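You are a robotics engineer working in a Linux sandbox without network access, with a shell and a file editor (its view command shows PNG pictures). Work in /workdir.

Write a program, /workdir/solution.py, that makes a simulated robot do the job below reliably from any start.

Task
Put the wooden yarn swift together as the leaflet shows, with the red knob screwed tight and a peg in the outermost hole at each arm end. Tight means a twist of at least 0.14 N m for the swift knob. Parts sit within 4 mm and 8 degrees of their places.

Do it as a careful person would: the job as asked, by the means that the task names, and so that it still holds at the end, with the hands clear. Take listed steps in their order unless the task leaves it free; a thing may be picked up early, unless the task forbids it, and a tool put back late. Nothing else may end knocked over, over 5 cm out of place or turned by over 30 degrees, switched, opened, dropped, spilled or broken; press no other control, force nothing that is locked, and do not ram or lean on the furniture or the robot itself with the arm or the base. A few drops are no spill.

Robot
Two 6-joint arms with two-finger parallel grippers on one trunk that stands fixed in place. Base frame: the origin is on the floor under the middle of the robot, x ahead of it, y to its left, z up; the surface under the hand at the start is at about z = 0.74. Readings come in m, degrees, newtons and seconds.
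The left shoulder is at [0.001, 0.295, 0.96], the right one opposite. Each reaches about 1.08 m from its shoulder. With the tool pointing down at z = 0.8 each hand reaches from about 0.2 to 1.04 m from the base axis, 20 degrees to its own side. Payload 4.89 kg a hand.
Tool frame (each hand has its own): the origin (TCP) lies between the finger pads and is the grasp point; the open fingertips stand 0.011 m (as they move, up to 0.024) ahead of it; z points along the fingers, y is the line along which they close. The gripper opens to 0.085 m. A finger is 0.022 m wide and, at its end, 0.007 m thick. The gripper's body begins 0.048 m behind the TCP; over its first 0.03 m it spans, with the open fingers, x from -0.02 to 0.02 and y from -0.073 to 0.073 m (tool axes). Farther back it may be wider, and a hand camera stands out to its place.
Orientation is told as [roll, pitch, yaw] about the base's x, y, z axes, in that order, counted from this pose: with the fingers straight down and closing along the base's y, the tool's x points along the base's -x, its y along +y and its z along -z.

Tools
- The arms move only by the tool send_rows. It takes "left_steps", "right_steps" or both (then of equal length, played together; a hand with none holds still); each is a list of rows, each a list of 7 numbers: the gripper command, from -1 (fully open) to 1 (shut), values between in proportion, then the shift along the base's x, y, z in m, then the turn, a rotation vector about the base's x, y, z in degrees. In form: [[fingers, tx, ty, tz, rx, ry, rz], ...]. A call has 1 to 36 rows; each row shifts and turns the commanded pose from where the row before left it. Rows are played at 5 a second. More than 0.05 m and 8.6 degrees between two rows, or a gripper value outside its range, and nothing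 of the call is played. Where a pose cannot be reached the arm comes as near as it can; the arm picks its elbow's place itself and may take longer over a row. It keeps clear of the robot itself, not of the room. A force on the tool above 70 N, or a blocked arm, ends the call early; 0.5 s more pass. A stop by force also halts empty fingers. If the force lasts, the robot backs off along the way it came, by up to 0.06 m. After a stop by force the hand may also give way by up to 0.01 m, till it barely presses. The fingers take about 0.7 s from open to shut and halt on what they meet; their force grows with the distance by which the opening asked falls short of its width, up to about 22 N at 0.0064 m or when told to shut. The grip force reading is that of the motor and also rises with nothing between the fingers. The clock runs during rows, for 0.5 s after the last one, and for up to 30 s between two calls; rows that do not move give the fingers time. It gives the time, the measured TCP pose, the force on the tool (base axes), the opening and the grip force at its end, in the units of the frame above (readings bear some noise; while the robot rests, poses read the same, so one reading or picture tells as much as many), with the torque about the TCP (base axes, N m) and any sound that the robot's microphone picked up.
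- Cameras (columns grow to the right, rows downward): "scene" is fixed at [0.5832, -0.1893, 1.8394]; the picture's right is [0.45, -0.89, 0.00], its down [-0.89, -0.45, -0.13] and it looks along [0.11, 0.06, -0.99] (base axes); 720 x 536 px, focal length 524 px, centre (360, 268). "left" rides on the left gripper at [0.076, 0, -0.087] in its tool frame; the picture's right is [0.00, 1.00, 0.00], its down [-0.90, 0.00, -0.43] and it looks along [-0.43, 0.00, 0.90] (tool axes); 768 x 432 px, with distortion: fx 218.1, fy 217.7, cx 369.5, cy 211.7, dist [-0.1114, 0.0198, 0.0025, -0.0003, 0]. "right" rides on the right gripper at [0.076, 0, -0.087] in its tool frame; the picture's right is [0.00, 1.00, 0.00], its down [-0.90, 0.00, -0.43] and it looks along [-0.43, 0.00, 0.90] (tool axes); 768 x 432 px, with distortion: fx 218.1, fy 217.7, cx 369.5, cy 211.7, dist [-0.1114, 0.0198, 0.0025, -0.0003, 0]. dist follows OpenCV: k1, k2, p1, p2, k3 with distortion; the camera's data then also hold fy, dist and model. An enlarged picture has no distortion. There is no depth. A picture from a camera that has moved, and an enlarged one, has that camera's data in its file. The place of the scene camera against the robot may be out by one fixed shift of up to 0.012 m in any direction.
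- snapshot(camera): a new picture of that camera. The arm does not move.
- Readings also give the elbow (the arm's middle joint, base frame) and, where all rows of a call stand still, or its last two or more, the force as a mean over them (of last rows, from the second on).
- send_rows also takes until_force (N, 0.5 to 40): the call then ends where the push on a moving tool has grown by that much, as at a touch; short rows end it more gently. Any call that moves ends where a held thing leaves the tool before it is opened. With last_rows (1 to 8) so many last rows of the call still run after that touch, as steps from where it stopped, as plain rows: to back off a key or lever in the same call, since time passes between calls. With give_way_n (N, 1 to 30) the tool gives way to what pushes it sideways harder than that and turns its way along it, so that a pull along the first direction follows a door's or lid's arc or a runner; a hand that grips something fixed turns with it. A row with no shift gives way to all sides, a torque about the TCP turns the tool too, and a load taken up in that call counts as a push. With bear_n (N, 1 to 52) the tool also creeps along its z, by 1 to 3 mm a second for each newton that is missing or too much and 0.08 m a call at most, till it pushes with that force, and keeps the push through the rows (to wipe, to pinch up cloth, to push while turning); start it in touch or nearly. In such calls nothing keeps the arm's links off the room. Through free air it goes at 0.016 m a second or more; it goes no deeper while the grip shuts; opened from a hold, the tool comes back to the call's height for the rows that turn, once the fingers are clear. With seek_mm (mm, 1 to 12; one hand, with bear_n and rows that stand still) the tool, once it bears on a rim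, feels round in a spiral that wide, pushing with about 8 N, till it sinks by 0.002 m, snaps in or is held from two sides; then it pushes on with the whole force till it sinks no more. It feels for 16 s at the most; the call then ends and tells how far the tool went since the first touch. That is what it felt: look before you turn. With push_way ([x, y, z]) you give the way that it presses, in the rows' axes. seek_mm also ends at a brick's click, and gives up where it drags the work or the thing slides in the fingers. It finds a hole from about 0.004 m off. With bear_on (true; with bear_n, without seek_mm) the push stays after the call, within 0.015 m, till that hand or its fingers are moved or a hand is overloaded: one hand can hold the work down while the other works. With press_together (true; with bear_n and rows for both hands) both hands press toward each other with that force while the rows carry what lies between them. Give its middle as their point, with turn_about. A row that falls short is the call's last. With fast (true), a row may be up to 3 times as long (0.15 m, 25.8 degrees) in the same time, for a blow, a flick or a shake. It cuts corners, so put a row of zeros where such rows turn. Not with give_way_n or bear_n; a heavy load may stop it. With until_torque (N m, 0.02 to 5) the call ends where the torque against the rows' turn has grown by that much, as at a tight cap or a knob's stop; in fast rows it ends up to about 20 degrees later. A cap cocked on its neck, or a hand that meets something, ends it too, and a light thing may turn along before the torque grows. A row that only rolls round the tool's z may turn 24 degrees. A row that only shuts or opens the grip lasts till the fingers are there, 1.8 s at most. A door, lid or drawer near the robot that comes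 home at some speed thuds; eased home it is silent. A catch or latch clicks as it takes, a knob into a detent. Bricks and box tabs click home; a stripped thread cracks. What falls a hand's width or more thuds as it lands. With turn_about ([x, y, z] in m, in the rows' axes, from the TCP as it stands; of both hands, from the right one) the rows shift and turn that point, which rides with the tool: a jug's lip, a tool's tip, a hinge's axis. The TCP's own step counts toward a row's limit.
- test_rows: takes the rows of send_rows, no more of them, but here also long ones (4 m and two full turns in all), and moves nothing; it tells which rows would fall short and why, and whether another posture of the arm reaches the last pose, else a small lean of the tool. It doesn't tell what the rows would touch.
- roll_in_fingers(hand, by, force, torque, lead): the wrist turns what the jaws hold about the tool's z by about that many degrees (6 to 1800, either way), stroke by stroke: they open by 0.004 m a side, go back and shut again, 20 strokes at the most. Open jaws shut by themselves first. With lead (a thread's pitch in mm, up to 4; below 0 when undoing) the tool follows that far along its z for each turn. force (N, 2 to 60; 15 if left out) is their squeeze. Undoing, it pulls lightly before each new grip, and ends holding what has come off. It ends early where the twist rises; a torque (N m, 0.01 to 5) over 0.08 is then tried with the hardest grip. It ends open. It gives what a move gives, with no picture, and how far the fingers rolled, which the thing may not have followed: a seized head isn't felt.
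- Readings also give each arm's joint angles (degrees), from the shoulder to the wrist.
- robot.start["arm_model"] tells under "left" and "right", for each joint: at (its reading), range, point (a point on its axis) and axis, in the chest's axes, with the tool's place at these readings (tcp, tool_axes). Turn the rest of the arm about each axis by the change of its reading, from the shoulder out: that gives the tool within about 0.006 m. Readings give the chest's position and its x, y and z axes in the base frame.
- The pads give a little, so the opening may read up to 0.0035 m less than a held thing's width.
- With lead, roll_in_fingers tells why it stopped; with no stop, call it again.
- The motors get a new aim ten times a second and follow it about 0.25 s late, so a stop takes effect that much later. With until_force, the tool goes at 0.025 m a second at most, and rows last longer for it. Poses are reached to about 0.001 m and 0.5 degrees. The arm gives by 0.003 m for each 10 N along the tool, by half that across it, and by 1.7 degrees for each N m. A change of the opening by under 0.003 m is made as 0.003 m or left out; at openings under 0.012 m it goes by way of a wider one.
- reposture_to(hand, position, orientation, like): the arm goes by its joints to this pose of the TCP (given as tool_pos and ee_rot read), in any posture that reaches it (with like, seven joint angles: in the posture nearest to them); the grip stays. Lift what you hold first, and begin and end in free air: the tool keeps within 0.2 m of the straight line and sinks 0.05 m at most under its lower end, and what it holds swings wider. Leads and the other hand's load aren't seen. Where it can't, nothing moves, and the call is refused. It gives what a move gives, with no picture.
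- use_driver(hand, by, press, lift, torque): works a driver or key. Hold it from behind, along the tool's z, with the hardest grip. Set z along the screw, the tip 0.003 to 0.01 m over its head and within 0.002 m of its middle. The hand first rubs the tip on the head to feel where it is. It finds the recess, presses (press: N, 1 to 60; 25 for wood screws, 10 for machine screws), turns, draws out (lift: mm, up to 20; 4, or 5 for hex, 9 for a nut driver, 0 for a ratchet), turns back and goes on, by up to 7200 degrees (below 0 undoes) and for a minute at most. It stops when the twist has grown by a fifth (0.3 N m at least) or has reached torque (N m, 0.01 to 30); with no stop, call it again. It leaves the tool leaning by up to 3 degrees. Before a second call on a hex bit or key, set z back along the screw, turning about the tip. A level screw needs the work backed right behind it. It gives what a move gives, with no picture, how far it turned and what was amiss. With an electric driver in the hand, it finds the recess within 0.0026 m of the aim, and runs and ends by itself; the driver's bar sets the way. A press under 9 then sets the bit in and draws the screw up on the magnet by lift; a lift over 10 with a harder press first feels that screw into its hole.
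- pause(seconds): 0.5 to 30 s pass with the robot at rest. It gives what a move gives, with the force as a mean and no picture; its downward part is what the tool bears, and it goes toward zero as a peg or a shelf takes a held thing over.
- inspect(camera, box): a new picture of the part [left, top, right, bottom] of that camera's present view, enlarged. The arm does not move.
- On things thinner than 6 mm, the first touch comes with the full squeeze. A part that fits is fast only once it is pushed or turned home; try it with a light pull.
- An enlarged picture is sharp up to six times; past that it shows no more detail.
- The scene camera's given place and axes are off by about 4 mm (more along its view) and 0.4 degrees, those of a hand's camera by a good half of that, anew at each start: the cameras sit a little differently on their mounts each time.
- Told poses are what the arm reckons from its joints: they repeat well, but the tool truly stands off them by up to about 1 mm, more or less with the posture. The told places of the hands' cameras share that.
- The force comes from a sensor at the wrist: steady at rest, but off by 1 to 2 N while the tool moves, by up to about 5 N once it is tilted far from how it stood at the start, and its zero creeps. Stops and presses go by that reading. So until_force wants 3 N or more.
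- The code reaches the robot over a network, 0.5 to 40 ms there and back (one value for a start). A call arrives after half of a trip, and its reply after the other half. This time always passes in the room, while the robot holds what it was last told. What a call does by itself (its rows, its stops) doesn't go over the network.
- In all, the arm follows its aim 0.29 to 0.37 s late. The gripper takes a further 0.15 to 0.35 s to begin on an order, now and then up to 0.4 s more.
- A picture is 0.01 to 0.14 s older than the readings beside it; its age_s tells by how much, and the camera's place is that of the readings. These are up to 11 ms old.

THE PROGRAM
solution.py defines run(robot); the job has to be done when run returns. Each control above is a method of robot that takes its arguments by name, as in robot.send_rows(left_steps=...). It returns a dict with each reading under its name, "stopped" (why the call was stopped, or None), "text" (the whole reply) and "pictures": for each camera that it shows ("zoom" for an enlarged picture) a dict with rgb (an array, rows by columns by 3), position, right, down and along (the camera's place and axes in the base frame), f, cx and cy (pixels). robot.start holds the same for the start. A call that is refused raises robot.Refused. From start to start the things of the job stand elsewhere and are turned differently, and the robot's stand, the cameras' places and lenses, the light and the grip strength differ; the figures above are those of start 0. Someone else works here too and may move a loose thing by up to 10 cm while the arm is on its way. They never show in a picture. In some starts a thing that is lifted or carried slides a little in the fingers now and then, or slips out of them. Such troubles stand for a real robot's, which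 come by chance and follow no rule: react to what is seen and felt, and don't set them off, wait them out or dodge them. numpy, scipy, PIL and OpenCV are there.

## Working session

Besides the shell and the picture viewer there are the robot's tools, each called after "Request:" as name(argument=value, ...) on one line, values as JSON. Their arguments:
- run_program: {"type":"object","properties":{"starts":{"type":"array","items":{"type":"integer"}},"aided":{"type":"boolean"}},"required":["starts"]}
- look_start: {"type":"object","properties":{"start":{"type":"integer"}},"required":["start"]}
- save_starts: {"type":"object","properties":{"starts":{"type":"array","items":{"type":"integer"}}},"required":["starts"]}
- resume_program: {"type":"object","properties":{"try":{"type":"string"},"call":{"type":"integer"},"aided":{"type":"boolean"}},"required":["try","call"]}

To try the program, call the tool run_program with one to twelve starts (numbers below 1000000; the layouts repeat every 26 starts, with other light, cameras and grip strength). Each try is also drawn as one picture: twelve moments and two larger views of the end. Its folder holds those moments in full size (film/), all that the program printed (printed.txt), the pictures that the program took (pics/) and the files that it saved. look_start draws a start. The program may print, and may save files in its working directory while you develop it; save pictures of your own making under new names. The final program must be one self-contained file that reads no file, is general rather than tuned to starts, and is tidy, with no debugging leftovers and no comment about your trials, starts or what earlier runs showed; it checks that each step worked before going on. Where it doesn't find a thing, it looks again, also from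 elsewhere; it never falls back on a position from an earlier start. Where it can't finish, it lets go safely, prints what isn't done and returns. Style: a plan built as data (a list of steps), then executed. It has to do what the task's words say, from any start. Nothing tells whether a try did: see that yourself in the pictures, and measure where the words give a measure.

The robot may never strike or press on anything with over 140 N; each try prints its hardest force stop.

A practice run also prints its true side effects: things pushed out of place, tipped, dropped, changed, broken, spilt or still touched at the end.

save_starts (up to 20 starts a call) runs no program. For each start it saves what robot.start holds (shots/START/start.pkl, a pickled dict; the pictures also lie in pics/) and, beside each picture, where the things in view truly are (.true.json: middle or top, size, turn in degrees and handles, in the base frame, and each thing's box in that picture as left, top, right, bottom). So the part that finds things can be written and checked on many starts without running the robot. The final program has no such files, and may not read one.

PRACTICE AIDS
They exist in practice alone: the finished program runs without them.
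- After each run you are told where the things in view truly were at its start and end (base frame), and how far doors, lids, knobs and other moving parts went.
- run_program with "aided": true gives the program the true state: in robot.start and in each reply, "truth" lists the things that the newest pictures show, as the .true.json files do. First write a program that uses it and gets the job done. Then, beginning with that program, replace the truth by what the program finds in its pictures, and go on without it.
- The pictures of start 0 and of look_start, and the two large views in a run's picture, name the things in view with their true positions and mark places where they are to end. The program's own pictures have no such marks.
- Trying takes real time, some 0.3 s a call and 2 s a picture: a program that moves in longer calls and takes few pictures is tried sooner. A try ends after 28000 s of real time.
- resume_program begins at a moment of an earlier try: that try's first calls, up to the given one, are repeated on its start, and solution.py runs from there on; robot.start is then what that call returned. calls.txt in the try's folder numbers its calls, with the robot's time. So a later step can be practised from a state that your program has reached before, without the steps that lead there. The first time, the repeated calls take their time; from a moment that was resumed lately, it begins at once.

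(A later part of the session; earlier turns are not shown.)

```bash
cd /workdir && cat src/g_looking.py src/i_plan.py
```

```text
# ---------------------------------------------------------------- moving about and looking

# Bars of one size: the one with its notch on top, and the one with its notch underneath.
LOOKALIKES = {shape: pair for pair in ((LOWER_ARM, UPPER_ARM), (PIN_FOOT, CROSS_FOOT)) for shape in pair}

# Where the hand cameras look the table over from: x, y for the left, y for the right, z, yaw for the left.
LOOKOUTS = [(0.63, 0.14, -0.40, 1.17, 0), (0.70, 0.24, -0.50, 1.13, -25), (0.66, 0.05, -0.31, 1.10, 20)]

# Views that show up a camera's mount: the tool's spin and lean, where in the picture the bar lies, and how far off.
CHECK_VIEWS = [(0, 0, 0, -0.3, 0.17), (-100, 0, 0.8, -0.6, 0.15), (0, -25, -0.8, 0, 0.2), (0, 25, -0.8, -0.6, 0.15),
               (100, 25, 0.8, -0.6, 0.15), (100, -25, 0.8, 0, 0.2)]

# Where in the picture a fallen thing lies in the views that are taken of it.
SEEK_VIEWS = [(0.55, 0.05), (0, -0.4), (-0.55, 0.05)]

# How far a travelling hand keeps off things.
BERTH = 14 * MM

PARKED = {"left": (0.50, 0.52, 1.05), "right": (0.50, -0.68, 1.05)}


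class Looker:
    """Moves the hands about over the bench and finds out where things are."""

    def __init__(self, robot):
        self.robot, self.bench = robot, Bench()
        self.hands = [Hand(robot, name) for name in ("left", "right")]
        self.berth = BERTH

    def other(self, hand):
        return self.hands[hand is self.hands[0]]

    def room_on_way(self, hand, path):
        """How near the gripper and its load come to anything along a path."""
        rooms = [self.bench.room(hand, pose, max(hand.opening, hand.width), hand.held) for pose in path]
        if hand.held:
            rooms += [self.bench.room_for(hand.held, pose @ hand.hold) for pose in path]
        return min(rooms)

    def kept_low(self, hand, path, lowest):
        """The path, let down toward some height along the stretches where there is ample room under it."""
        dips = np.zeros(len(path))
        for i, pose in enumerate(path):
            for dip in np.arange(12 * MM, pose[2, 3] - lowest, 12 * MM):
                if self.room_on_way(hand, [raised(pose, -dip)]) < self.berth + 14 * MM:
                    break
                dips[i] = dip
        return [raised(pose, -dips[max(i - 3, 0):i + 4].min()) for i, pose in enumerate(path)]

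    def cross(self, hand, target):
        """Rise no higher than is needed to pass over things, cross, and come down to the target."""
        lowest = min(hand.aim[2, 3], target[2, 3])
        for floor in lowest + np.arange(0, 0.25, 0.012):
            start, end = (hand.drawn_in(raised(pose, max(0.0, floor - pose[2, 3]))) for pose in (hand.aim, target))
            path = [start, *hand.between(start, end, 12 * MM, 3)]
            if self.room_on_way(hand, path) > self.berth:
                break
        if hand.held:
            path = self.kept_low(hand, path, lowest)
            hand.move(*path[:-1:2], path[-1], target, pace=25 * MM)
        else:
            hand.move(start, end, target, pace=45 * MM)

    def travel(self, hand, target):
        """Cross to a target once the other hand is out of the way."""
        self.park(self.other(hand))
        self.cross(hand, target)

    def park(self, hand):
        place = tool_pose(PARKED[hand.name])
        if apart(hand.aim, place) > 0.02:
            self.cross(hand, place)

    def look_over(self, lookout):
        """Map the table from a pair of wide pictures."""
        x, *ys, z, yaw = lookout
        for hand, y, side in zip(self.hands, ys, (1, -1)):
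            if (hand.aim[1, 3] - y) * side < -0.05:
                self.park(hand)
        for hand, y, side in zip(self.hands, ys, (1, -1)):
            tool = tool_pose((0, 0, 0), side * yaw, 10)
            hand.opening = WIDEST
            self.cross(hand, shifted(tool, np.array((x, y, z)) - (tool @ hand.camera)[:3, 3]))
        table = TableMap([hand.overview() for hand in self.hands])
        if self.bench.map:
            table.top = self.bench.map.top
        self.bench.map = table

    def verify(self, thing, guess):
        """Fit a thing to the wide pictures near a guess, and judge that by a close-up and against its lookalike."""
        shapes, others = LOOKALIKES.get(thing.shape, [thing.shape]), self.bench.near(guess, thing)
        views, turn_reach = self.bench.map.views_of(guess), 0 if thing.shape.round else 4
        wide = {shape: locate(views, shape, guess, 14 * MM, turn_reach, 3, others) for shape in shapes}
        if wide[thing.shape].score < 0.2:
            return wide[thing.shape]
        hand = min(self.hands, key=lambda hand: apart(hand.pose, guess))
        view = hand.close_up(middle_of(thing.shape, wide[thing.shape].pose, 15 * MM))
        close = {shape: locate([view], shape, wide[shape].pose, 4 * MM, turn_reach / 4, 3, others) for shape in shapes}
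        scores = {shape: min((wide[shape].score + 2 * fit.score) / 3, fit.score + 0.1) for shape, fit in close.items()}
        likeliest = max(shapes, key=lambda shape: scores[shape] + 0.3 * close[shape].marks.get("lip", 0.35))
        pose = close[thing.shape].pose
        return Fit(level(*pose[:2, 3], TABLE, yaw_of(pose)), scores[thing.shape] * (likeliest is thing.shape), {})

    def find(self, thing):
        """Look for a loose thing where it last was and then wherever its colour shows."""
        guesses = [] if thing.pose is None else [level(*thing.pose[:2, 3], TABLE, yaw_of(thing.pose))]
        guesses += self.bench.map.patches(thing.shape, 3, taken=self.bench.besides(thing))
        best = Fit(None, 0.0, {})
        for guess in guesses:
            if thing.shape is RACK and guess[0, 0] < 0:
                guess = guess @ level(0, 0, 0, 180)
            best = max(best, self.verify(thing, guess), key=lambda fit: fit.score)
            if best.score > 0.62:
                break
        if best.score > 0.45:
            thing.pose = best.pose
        return best.score > 0.45

    def view_from(self, hand, point, spin, lean, *sight, distance):
        """The tool's pose with a point at some place in the camera's picture, so far off or as much more as is safe."""
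        tool = tool_pose((0, 0, 0), hand.posture(tool_pose(point))[1] + spin, lean)
        tool = shifted(tool, point - apply(tool @ hand.camera, unit(np.array([*sight, 1])) * distance))
        while self.bench.room(hand, tool, WIDEST) < 20 * MM:
            tool = raised(tool, 15 * MM)
        return tool

    def seek_near(self, thing, guess):
        """Look from three sides at a place where a thing may lie any way round."""
        shape, reach = thing.shape, (90 if thing.shape.round else 45) * MM
        point = np.array([*apply(guess, shape.middle)[:2], TABLE + 30 * MM])
        hand = min(self.hands, key=lambda hand: overreach(hand, point, 0))
        half = shape.size[:2] / 2 + reach
        corners = apply(level(*point, yaw_of(guess)), list(itertools.product(*zip(-half, half), (-0.03, 0.05))))
        views = []
        for sight in SEEK_VIEWS:
            self.travel(hand, hand.drawn_in(self.view_from(hand, point, 0, 0, *sight, distance=0.3)))
            views.append(hand.close_up(corners))
        return locate_fallen(views, shape, guess, reach, self.bench.besides(thing))

    def seek(self, thing):
        """Look for a fallen thing where its colour shows and where it last was, and then where it seemed likeliest."""
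        shape, best = thing.shape, Fit(thing.pose, 0.0, {})
        size = shape.size[[2, 1]] if shape is PEG else shape.size[:2]
        patches = self.bench.map.patches(RACK if shape is WASHER else shape, 2, size, self.bench.besides(thing))
        guesses = sorted(patches + [thing.pose],
                         key=lambda guess: apart(guess, thing.pose) + 0.12 * (guess is thing.pose))
        for guess in guesses + [None]:
            best = max(best, self.seek_near(thing, best.pose if guess is None else guess), key=lambda fit: fit.score)
            if best.score > 0.72:
                break
        if best.score > 0.55:
            thing.racked = thing.racked and np.linalg.norm((best.pose - thing.pose)[:3, 3]) < 4 * MM
            thing.pose = best.pose
        return best.score > 0.55

    def find_rack(self):
        """What stands in the rack goes along with it."""
        rack = self.bench.one(RACK)
        before = rack.pose
        if self.find(rack) and before is None:
            for shape, places in ((PEG, RACK_PEGS), (WASHER, RACK_WASHERS)):
                for thing, place in zip((thing for thing in self.bench.things if thing.shape is shape), places):
                    thing.pose, thing.racked = rack.pose @ place, True
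        elif before is not None:
            self.bench.shift([thing for thing in self.bench.things if thing.racked], before, rack.pose)

    def fit_body(self, views, things, reach, turn_reach):
        """Fit some parts of the swift as one body. Returns how well they show."""
        base = self.bench.one(PIN_FOOT).pose
        body = group(base, [(thing.shape, thing.pose) for thing in things])
        fit = locate(views, body, base, reach, turn_reach, 1.0, self.bench.near(base, *things))
        if fit.score > 0.35:
            self.bench.shift(things, base, level(*fit.pose[:2, 3], TABLE, yaw_of(fit.pose)))
        return fit.score

    def fit_swift(self, views, reach, turn_reach):
        """Fit what has been put together; its arms can turn against its feet. Returns whether it shows."""
        swift, rotor = self.bench.swift(), self.bench.rotor()
        found = self.fit_body(views, swift, reach, turn_reach) > (0.35 if len(swift) > 1 else 0.6)
        if found and rotor:
            self.fit_body(views, rotor, MM, 30)
            self.fit_body(views, [thing for thing in swift if thing not in rotor], MM, turn_reach + 8)
        return found

    def survey(self):
        """Find everything, from further lookouts if something does not show from the first. Returns what is missing."""
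        bench, foot = self.bench, self.bench.one(PIN_FOOT)
        wanted = [thing for thing in bench.things if not thing.seated and thing.shape is not LEAFLET]
        for lookout in LOOKOUTS:
            self.look_over(lookout)
            if bench.one(LEAFLET).pose is None:
                bench.one(LEAFLET).pose = bench.map.find_leaflet(View(self.robot.start["pictures"]["scene"])).pose
            if bench.swift():
                views = bench.map.views_of(foot.pose)
                found = self.fit_swift(views, 12 * MM, 4) or self.fit_swift(views, 0.11, 30)
                if not found and bench.swift() == [foot]:
                    foot.doubt("has been upset")
                    wanted.insert(0, foot)
            for thing in wanted:
                if thing.shape is RACK:
                    self.find_rack()
                elif thing.pose is None:
                    self.find(thing)
                elif not thing.racked:
                    thing.doubted = thing.doubted or not thing.flat or not self.find(thing)
            for thing in wanted:
                thing.doubted = thing.doubted and not self.seek(thing)
            wanted = [thing for thing in wanted if not thing.known]
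            if not wanted:
                break
        return wanted

    def check_camera(self, hand, thing):
        """Work out how a camera sits on its mount, and how high its arm takes the table to be, from views of a bar."""
        views = []
        for *way, distance in CHECK_VIEWS:
            tool = self.view_from(hand, apply(thing.pose, UP * thing.shape.height), *way, distance=distance)
            if np.isfinite(hand.strain(tool)):
                self.travel(hand, tool)
                views.append(hand.close_up(middle_of(thing.shape, thing.pose, 8 * MM)))
        mount, fits = calibrate(views, thing.shape, thing.pose, self.bench.near(thing.pose, thing))
        if sum(fit.score > 0.6 for fit in fits) < 4:
            raise Trouble(f"the {thing.name} did not show well enough to check the {hand.name} camera")
        hand.correct(mount, UP * (TABLE - fits[0].pose[2, 3]))

    def check_cameras(self):
        bars = [self.bench.one(shape) for shape in (LOWER_ARM, UPPER_ARM, CROSS_FOOT)]
        for hand in self.hands:
            self.check_camera(hand, min(bars, key=lambda bar: abs(overreach(hand, bar.pose[:3, 3], 0.6))))

    def look_at(self, hand, thing, reach=12 * MM):
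        """Find a thing in a close-up near its last known place. Returns whether it is there."""
        shape, pose = thing.shape, thing.pose
        view = hand.close_up(middle_of(shape, pose, reach))
        if thing.tumbled:
            pose = level(*apply(pose, shape.middle), yaw_of(pose))
            shape = group(pose, [(shape, thing.pose)])
        fit = locate([view], shape, pose, reach, 0 if shape.round else 3, 1.0, self.bench.near(pose, thing))
        if fit.score > 0.45:
            self.bench.shift([thing], pose, fit.pose)
        return fit.score > 0.45

    def measure_hold(self, hand):
        """See how the held thing sits between the pads: it can slide and tip there, but hardly twist."""
        thing = hand.held
        shape, guess = thing.shape, hand.pose @ hand.hold
        shank = apply(guess, PEG.hull()[:32] * (2, 2, 1.6) - UP * 25 * MM)
        view = hand.close_up(shank if shape is PEG else middle_of(shape, guess, 5 * MM))
        guess, others = view.tool @ hand.hold, self.bench.near(guess, thing)
        spread = np.array([5, 0.5, 2.5, 0.8, 5, 0 if shape.round else 0.8])

        def merit(fit):
            """A slide along the line of sight hardly shows, so an unexpected pose has to fit clearly better."""
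            return fit.score - 0.12 * ramp(np.linalg.norm((fit.pose - guess)[:3, 3]), 1.5 * MM, 3.5 * MM)

        fit = refine([view], shape, guess, spread, 2.5 * MM, others)
        for sunk in np.arange(0, {PEG: 30, SPACER: 15, KNOB: 15}.get(shape, 5), 5) * MM:
            if merit(fit) < (0.8 if shape is PEG else 0.7):
                slid = search([view], shape, raised(guess, -sunk), (15 * MM, 1.5 * MM), 0, others)
                fit = max(fit, refine([view], shape, slid, spread, 3 * MM, others), key=merit)
        if abs((inverse(guess) @ fit.pose)[2, 3]) < 1.5 * MM:
            tipped = not shape.round or slant(inverse(guess) @ fit.pose) > 3
            firm = refine([view], shape, fit.pose, spread * (1, 1, 0, tipped, tipped, 1), 1.5 * MM, others, prior=guess)
            fit = firm if shape.round or firm.score > fit.score - 0.1 else fit
        if fit.score > 0.4:
            hand.hold = inverse(view.tool) @ fit.pose
        thing.pose = hand.pose @ hand.hold


# ---------------------------------------------------------------- the plan

# A part's seat: the part that carries it, how far out on that, how it is turned against it, the height of its
# underside over the table, how far it travels from entering to sitting, and how deep its notch has to mesh.
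Seat = namedtuple("Seat", "shape on out yaw height entry notch")


def on_pin(shape, height, on=PIN_FOOT, yaw=0, notch=0):
    return Seat(shape, on, 0.0, yaw, height * MM, PIN.height - (height + notch) * MM, notch * MM)


OUTER_HOLES = [Seat(PEG, arm, out * MM, 0, 51 * MM, 16 * MM, 0.0)
               for arm in (LOWER_ARM, UPPER_ARM) for out in (190, -190)]

PLAN = [
    ("find the parts", Worker.find_parts),
    ("check the cameras", Worker.check_cameras),
    ("see where the parts lie now", Worker.find_parts),
    ("gather the parts", Worker.gather),
    ("make room", Worker.make_room),
    ("set out the foot with the pin", Worker.set_foot),
    ("lay the cross foot over it", Worker.put_on, on_pin(CROSS_FOOT, 0, yaw=90, notch=12)),
    ("put on the spacer", Worker.put_on, on_pin(SPACER, 24)),
    ("put on the first washer", Worker.put_on, on_pin(WASHER, 46)),
    ("put on the lower arm", Worker.put_on, on_pin(LOWER_ARM, 49, yaw=45)),
    ("lay the upper arm over it", Worker.put_on, on_pin(UPPER_ARM, 49, on=LOWER_ARM, yaw=90, notch=9)),
    ("put on the second washer", Worker.put_on, on_pin(WASHER, 67)),
    ("set the knob on the pin", Worker.start_knob, on_pin(KNOB, 70.5)),
    ("screw the knob tight", Worker.tighten, on_pin(KNOB, 70.5)),
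    *((f"put in the {nth} peg", Worker.put_peg, OUTER_HOLES) for nth in ("first", "second", "third", "fourth")),
    ("turn the arms to midway between the feet", Worker.square_arms),
]


def run(robot):
    worker = Worker(robot)
    for index, (_, action, *details) in enumerate(PLAN):
        try:
            worker.carry_out(action, details)
        except Exception as reason:
            print(f"Giving up: {reason}. Not done: " + "; ".join(name for name, *_ in PLAN[index:]))
            break
    else:
        print("The swift is together.")
    worker.stand_down()
```

```bash
cd /workdir && sed -n 1,340p src/h_steps.py
```

```text
# ---------------------------------------------------------------- picking up and putting down

class Handler(Looker):
    """Moves loose things about on the table."""

    def __init__(self, robot):
        super().__init__(robot)
        self.site = None

    def stance_at(self, hand, thing, goal, hold):
        poses = twins(thing.shape, raised(goal, 5 * MM if thing.shape is WASHER else 0))
        lift = max(HOVER, TABLE + PIN.height + 15 * MM - goal[2, 3])
        return best_stance(self.bench, hand, thing, poses, inverse(hold), thing.shape.width_in(hold), lift)

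    def choose_grip(self, things, goal, loose):
        """The hand, thing and grip with which picking up and, if there is a goal, putting there go most easily.

        Of like things, the earlier ones in the list are preferred.
        """
        best, shape = (np.inf,), things[0].shape
        for grip in sorted(grips_of(things[0], loose), key=lambda grip: grip.cost):
            for hand, (rank, thing) in itertools.product(self.hands, enumerate(things)):
                if grip.cost >= best[0]:
                    break
                poses = [thing.pose] if thing.tumbled else twins(shape, thing.pose)
                start = best_stance(self.bench, hand, thing, poses, grip.tool, grip.width)
                cost = grip.cost + start.cost + 0.4 * rank
                if cost < best[0] and goal is not None:
                    cost += self.stance_at(hand, thing, goal, inverse(grip.tool)).cost
                best = min(best, (cost, hand, thing, grip, start), key=lambda entry: entry[0])
        return best[1:]

    def approach(self, hand, thing, grip, stance, lift=HOVER):
        """Look at a thing from above it and line the fingers up. Returns the pose that they have to sink to."""
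        twin = inverse(thing.pose) @ stance.pose
        hand.opening = max(stance.opening, thing.shape.size[1] + 30 * MM)
        self.travel(hand, raised(stance.pose @ grip.tool, lift))
        if not self.look_at(hand, thing):
            raise thing.doubt("is not where it was")
        thing.pose = raised(thing.pose @ twin, (stance.pose - thing.pose @ twin)[2, 3])
        hand.opening = stance.opening
        hand.settle(raised(thing.pose @ grip.tool, lift - 10 * MM), play=0.6 * MM)
        return thing.pose @ grip.tool

    def grasp(self, hand, thing, grip, stance):
        """Close the fingers on a thing. For a washer that lies about, their tips first feel for what it lies on."""
        tool = self.approach(hand, thing, grip, stance)
        if hand.sink(tool[2, 3], 3.5 * MM, 5) and (hand.pose - tool)[2, 3] > 2 * MM:
            raise thing.doubt("has something beside it that the fingers met")
        if thing.shape is WASHER and not thing.racked:
            hand.opening = grip.width + 6 * MM
            hand.play([hand.aim])
            hand.sink(tool[2, 3] - 5.5 * MM, 0.6 * MM, 3)
        hand.set_opening(0.0)
        if abs(hand.width - grip.width) > 3 * MM:
            hand.set_opening(stance.opening)
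            raise thing.doubt("did not come between the fingers as it should")
        hand.held, hand.hold = thing, inverse(raised(tool, (hand.pose - tool)[2, 3])) @ thing.pose

    def take(self, hand, thing, grip, stance):
        """Grip a thing and lift it clear."""
        self.grasp(hand, thing, grip, stance)
        thing.taken_from, thing.racked = [thing.pose] * bool(thing.flat or thing.racked), False
        hand.move(raised(hand.aim, (30 if thing.shape is PEG else 15) * MM), pace=8 * MM)

    def let_go(self, hand, opening):
        """Open the fingers and rise clear of what they held."""
        thing, hand.held = hand.held, None
        thing.pose = hand.pose @ hand.hold
        hand.set_opening(opening)
        hand.move(raised(hand.aim, HOVER), pace=10 * MM)

    def lower(self, hand, tool, entry, notch):
        """Feel the held thing down toward a tool pose, past any mere catch. Returns how far above that it rests."""
        for height, pace in ((entry - 5 * MM, 1.2 * MM), (notch + 4 * MM, 3 * MM), (-3 * MM, 1.2 * MM)):
            while (before := (hand.pose - tool)[2, 3]) > height and hand.sink(tool[2, 3] + height, pace):
                left = (hand.pose - tool)[2, 3]
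                if not 2 * MM < left < min(before - MM, entry - 3 * MM):
                    return left
        return (hand.pose - tool)[2, 3]

    def put_down(self, hand, spots):
        """Put the held thing on the first of some spots that the hand can manage, or the next if it meets something.

        If it comes to rest too high at both, it hangs lower in the fingers than was seen, and is on the table.
        """
        thing = hand.held
        stances = (self.stance_at(hand, thing, spot, hand.hold) for spot in spots)
        stances, tries = itertools.islice((stance for stance in stances if stance.pose is not None), 2), 0
        for tries, stance in enumerate(stances, 1):
            self.travel(hand, raised(stance.pose, HOVER) @ inverse(hand.hold))
            self.measure_hold(hand)
            tool = stance.pose @ inverse(hand.hold)
            hand.move(raised(tool, 35 * MM))
            if self.lower(hand, tool, 45 * MM, 4 * MM) < 6 * MM:
                break
        else:
            if tries < 2:
                raise Trouble(f"the {thing.name} cannot be put down there")
        self.let_go(hand, stance.opening)
        thing.pose = stance.pose
        if not self.look_at(hand, thing):
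            raise thing.doubt("does not lie as it should")

    def hand_over(self, giver, quarters):
        """Pass the held bar to the other hand, which takes it as if it lay rolled by so many quarter turns."""
        bar, tool, taker = giver.held, inverse(giver.hold), self.other(giver)
        grip = min(rolled_grips(bar.shape, quarters), key=lambda grip: grip.tool[0, 3] * tool[0, 3])
        pose = meeting_pose(bar.shape, {giver: tool, taker: grip.tool})
        self.travel(giver, pose @ tool)
        taker.opening = WIDEST
        self.cross(taker, pose @ grip.tool @ DRAWN_BACK)
        taker.move(pose @ grip.tool, pace=8 * MM)
        taker.set_opening(0.0)
        taken = abs(taker.width - grip.width) < 3 * MM
        if taken:
            giver.held, taker.held, taker.hold = None, bar, inverse(grip.tool)
        free = giver if taken else taker
        free.set_opening(WIDEST)
        free.move(free.aim @ DRAWN_BACK, pace=10 * MM)
        self.park(free)
        if not taken:
            raise Trouble(f"the {taker.name} hand did not get hold of the {bar.name}")
        return taker

    def roll_upright(self, bar):
        """Pick up a bar that lies on its side or back and bring it the right way up. Returns the hand that has it."""
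        way, quarters = self.choose_grip([bar], None, loose=True), quarters_of(bar.pose)
        if not way:
            raise Trouble(f"the {bar.name} cannot be gripped where it lies")
        self.take(*way)
        hand = way[0]
        while quarters:
            quarters -= np.sign(quarters)
            hand = self.hand_over(hand, quarters)
        return hand

    def lay(self, thing, spots):
        """Move a thing to the first of some spots on the table that can be managed."""
        if not thing.shape.round and self.is_far(thing):
            self.slide_near(thing)
        for spot in spots:
            way = self.choose_grip([thing], spot, loose=True)
            if way:
                self.take(*way)
                return self.put_down(way[0], [spot])
        raise Trouble(f"there is no way to move the {thing.name}")

    def spots_for(self, thing, hands):
        """Poses for a thing out of the way on the table: standing, and lying on its side or back."""
        shape = thing.shape
        spots = free_spots(self.bench, hands, thing, outline_at(self.site, thing))
        spots = spots or free_spots(self.bench, hands, thing, [])
        if shape.round:
            ways = [(shape.size[0], turn(UP * yaw) @ turn((0, 90, 0)))
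                    for yaw in range(0, 360, 30) if shape is not WASHER]
        else:
            ways = [(shape.size[2 - quarters % 2], turn((90 * quarters, 0, 0))) for quarters in (1, 2, 3)]
        return spots, [spot @ shape.posed(UP * height / 2, rotation) for spot in spots for height, rotation in ways]

    def lay_aside(self, thing, goal=None):
        """Set a thing up out of the way or, if it has tumbled too awkwardly, lay it so that it can be gripped."""
        if thing.shape is WASHER and not self.choose_grip([thing], None, loose=True):
            return self.drag_clear(thing)
        if thing.tumbled and not thing.shape.round:
            hand = self.roll_upright(thing)
            return self.put_down(hand, self.spots_for(thing, [hand])[0])
        spots, lying = self.spots_for(thing, self.hands)
        goal = next(iter(spots), None) if goal is None else goal
        handy = (spot for spot in lying * bool(thing.tumbled)
                 if self.choose_grip([Thing(thing.name, thing.shape, spot)], goal, loose=True))
        self.lay(thing, itertools.chain(spots * (thing.shape is not PEG), handy))

    def choose_slide(self, thing):
        """A shift that brings a far thing near, what is in its way, and the hand and press that can do it."""
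        ways = [(hand, press, best_stance(self.bench, hand, thing, twins(thing.shape, thing.pose), press.tool,
                                          press.width, 25 * MM))
                for hand, press in itertools.product(self.hands, presses_on(thing.shape))]
        ways = sorted((way for way in ways if way[2].pose is not None), key=lambda way: way[1].cost + way[2].cost)
        slides = slides_of(self.bench, self.hands, thing)
        for (shift, blockers), (hand, press, stance) in itertools.product(slides, ways):
            path = [shifted(stance.pose, shift * share) @ press.tool for share in np.linspace(1, 0, 12)]
            if all(np.isfinite(hand.strain(pose))
                   and self.bench.room(hand, pose, press.width, thing, *blockers) > 6 * MM for pose in path):
                return shift, blockers, hand, press, stance
        raise Trouble(f"the {thing.name} lies out of reach")

    def is_far(self, thing):
        """Whether a thing lies too far off to be gripped well."""
        if min(overreach(hand, thing.pose[:3, 3], 0.9) for hand in self.hands) < 0:
            return False
        way = self.choose_grip([thing], None, loose=True)
        return not way or way[2].cost + way[3].cost > 3

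    def touch_down(self, hand, thing, press, stance):
        """Set the fingertips down on or beside a thing."""
        height = self.approach(hand, thing, press, stance._replace(opening=press.width), 25 * MM)[2, 3]
        if not hand.sink(height - 12 * MM, 1.5 * MM) or hand.pose[2, 3] > height + 6 * MM:
            raise thing.doubt("was missed by the fingertips")

    def slide_near(self, bar):
        """Slide a bar nearer with the fingertips on top of it, once what lies in its way has been moved."""
        shift, blockers, hand, press, stance = self.choose_slide(bar)
        lane = [(bar.shape, shifted(bar.pose, shift * share)) for share in np.linspace(0, 1, 8)]
        for blocker in blockers:
            self.lay(blocker, free_spots(self.bench, self.hands, blocker, lane))
        self.touch_down(hand, bar, press, stance)
        hand.press([hand.aim] * 8, 9)
        hand.press(hand.between(hand.aim, shifted(hand.aim, shift), 7 * MM), 9)
        bar.pose, hand.opening = shifted(bar.pose, shift), WIDEST
        hand.move(raised(hand.aim, HOVER), pace=10 * MM)
        if not self.look_at(hand, bar, 20 * MM):
            raise Trouble(f"the {bar.name} did not slide along")

    def choose_drag(self, washer):
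        """A shift that takes a washer out to the open table, and the hand and press that can do it."""
        top = level(*apply(washer.pose, WASHER.middle)[:2], apply(washer.pose, WASHER.hull())[:, 2].max())
        drags = drags_of(self.bench, washer)
        for shift, aside, hand in itertools.product(drags, (0, 7 * MM), self.hands):
            press = Grip(tool_pose(UP * (reach_of_fingers(0) + 2 * MM)), 0.0, 0)
            poses = [pose for pose in twins(WASHER, shifted(top, unit(shift) * aside))
                     if all(np.isfinite(hand.strain(tool)) and self.bench.room(hand, tool, 0.0, washer) > 2 * MM
                            for tool in (shifted(pose, shift * share) @ press.tool for share in (1, 0.6, 0.3)))]
            stance = best_stance(self.bench, hand, washer, poses, press.tool, press.width, 25 * MM)
            if stance.pose is not None:
                return shift, hand, press, stance
        raise Trouble("the fingers cannot get at the washer")

    def drag_clear(self, washer):
        """Drag a washer away from the things that it lies on or against, with shut fingertips on top of it."""
        shift, hand, press, stance = self.choose_drag(washer)
        self.touch_down(hand, washer, press, stance)
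        hand.press([hand.aim] * 4 + hand.between(hand.aim, shifted(hand.aim, shift), 3 * MM), 3)
        hand.move(raised(hand.aim, HOVER), pace=10 * MM)
        washer.pose, hand.opening = shifted(washer.pose, shift), WIDEST
        if not self.seek(washer):
            raise washer.doubt("was dragged out of sight")


# ---------------------------------------------------------------- building

# The twist in N m at which the knob is tight, and how often a step is tried.
TIGHT = 0.14
TRIES = 7

# How far forward and sideways a hand may step, in millimetres, to see past its load.
SIDESTEPS = [(0, 0), (45, 0), (0, 45), (0, -45), (45, 45), (45, -45), (25, 0), (-30, 55), (-30, -55)]


class Worker(Handler):
    """Puts the parts on the swift."""

    def place_of(self, seat):
        """Where a part belongs, by what has been put together so far."""
        carrier = self.bench.one(seat.on).pose
        return level(*apply(carrier, (seat.out, 0, 0))[:2], TABLE + seat.height, yaw_of(carrier) + seat.yaw)

    def stands_in(self, thing):
        """Whether a part has entered the seat that it was taken to."""
        if thing.seat is None or thing.seated:
            return False
        place = self.place_of(thing.seat)
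        square = thing.shape.round or abs(wrap(yaw_of(thing.pose) - yaw_of(place), 180)) < 5
        return square and apart(thing.pose, place) < 7 * MM and slant(thing.pose) < 8 \
            and (thing.pose - place)[2, 3] < thing.seat.entry - 2 * MM

    def take_for(self, seat):
        """Pick up a part for a seat: a stray one, else a near one. If no grip suits, it is first laid better."""
        goal = self.place_of(seat)
        things = [thing for thing in self.bench.things if thing.shape is seat.shape and not thing.seated]
        things.sort(key=lambda thing: apart(thing.pose, goal))
        things = [thing for thing in things if not thing.racked][:1] or things
        way = self.choose_grip(things, goal, loose=False)
        if not way:
            things = things[:1]
            self.lay_aside(things[0], goal)
            way = self.choose_grip(things, goal, loose=False)
        if not way:
            raise Trouble(f"the {things[0].name} cannot be gripped where it lies")
        way[1].seat = seat
        self.take(*way)
        return way[0]

    def way_to(self, thing):
        """How to grip a part that stands on the swift."""
        way = self.choose_grip([thing], None, loose=False)
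        if not way:
            raise thing.doubt("cannot be gripped where it stands")
        return way

    def look_past_load(self, hand, tool, target):
        """Go near a tool pose, to where the camera sees a target point past the held thing."""
        marks = target + np.vstack([ring(9 * MM)[0][::4] * 9 * MM, UP * -8 * MM])
        ahead = along(bearing(-tool[:3, 0]))
        for forward, sideways in SIDESTEPS:
            pose = shifted(tool, (ahead * forward + np.cross(UP, ahead) * sideways) * MM)
            eye = (pose @ hand.camera)[:3, 3]
            hidden = gripper_shape(hand.width).hides(pose, marks, eye)
            hidden |= hand.held.shape.hides(pose @ hand.hold, marks, eye)
            if not hidden.any() and np.isfinite(hand.strain(pose)) and self.room_on_way(hand, [pose]) > 8 * MM:
                return self.travel(hand, pose)
        self.travel(hand, tool)

    def sight_hole(self, hand, seat):
        """Fit the end of an arm, which may sag or rise, to a close-up. Returns the picture and the hole's place."""
        arm, mouth = self.bench.one(seat.on), raised(self.place_of(seat), seat.entry)
        view = hand.close_up(middle_of(WASHER, mouth, 30 * MM))
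        end, best = arm.pose @ level(seat.out, 0, 0), Fit(None, 0.0, {})
        for tilt in (0, 1.2, -1.2, 2.4, -2.4):
            guess = nudge(arm.pose, (0, 0, 0, 0, tilt, 0)) @ level(seat.out, 0, 0)
            fit = locate([view], group(end, [(arm.shape, arm.pose)]), guess, 14 * MM, 4, 2 if tilt else 0.5,
                         self.bench.near(mouth, arm))
            best = max(best, fit, key=lambda fit: fit.score)
            if best.score > 0.85:
                break
        if best.score < 0.4:
            raise Trouble("the end of the arm is not where it was")
        self.bench.shift(self.bench.rotor(), end, level(*best.pose[:2, 3], end[2, 3], yaw_of(best.pose)))
        return view, best.pose[:3, 3] + UP * (TABLE + seat.height - end[2, 3])

    def sight_pin(self, hand, seat):
        """Fit the swift and then its pin to a close-up. Returns the picture and the place of the pin."""
        foot = self.bench.one(PIN_FOOT)
        top = max(thing.pose[2, 3] + thing.shape.height for thing in self.bench.swift())
        view = hand.close_up(np.vstack([middle_of(SPACER, level(*foot.pose[:2, 3], top - SPACER.height), 20 * MM),
                                        apply(foot.pose, PIN.hull()[-8:] * (4, 4, 1))]))
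        if not self.fit_swift([view], 8 * MM, 3):
            raise Trouble("the swift is not where it was")
        fit = refine([view], PIN, foot.pose, (1, 1, 0.3, 0, 0, 0), 1.2 * MM, self.bench.near(foot.pose, foot))
        return view, (*(fit.pose if fit.score > 0.4 else foot.pose)[:2, 3], TABLE + seat.height)

    def sight_seat(self, hand, seat):
        """A close-up of a seat, and where exactly a part has to sit by that picture."""
        view, place = (self.sight_hole if seat.out else self.sight_pin)(hand, seat)
        return view, level(*place, yaw_of(self.place_of(seat)))

    def line_up(self, hand, seat):
        """Bring the held part just over its seat. Returns the tool's pose with the part seated, and the stance."""
```

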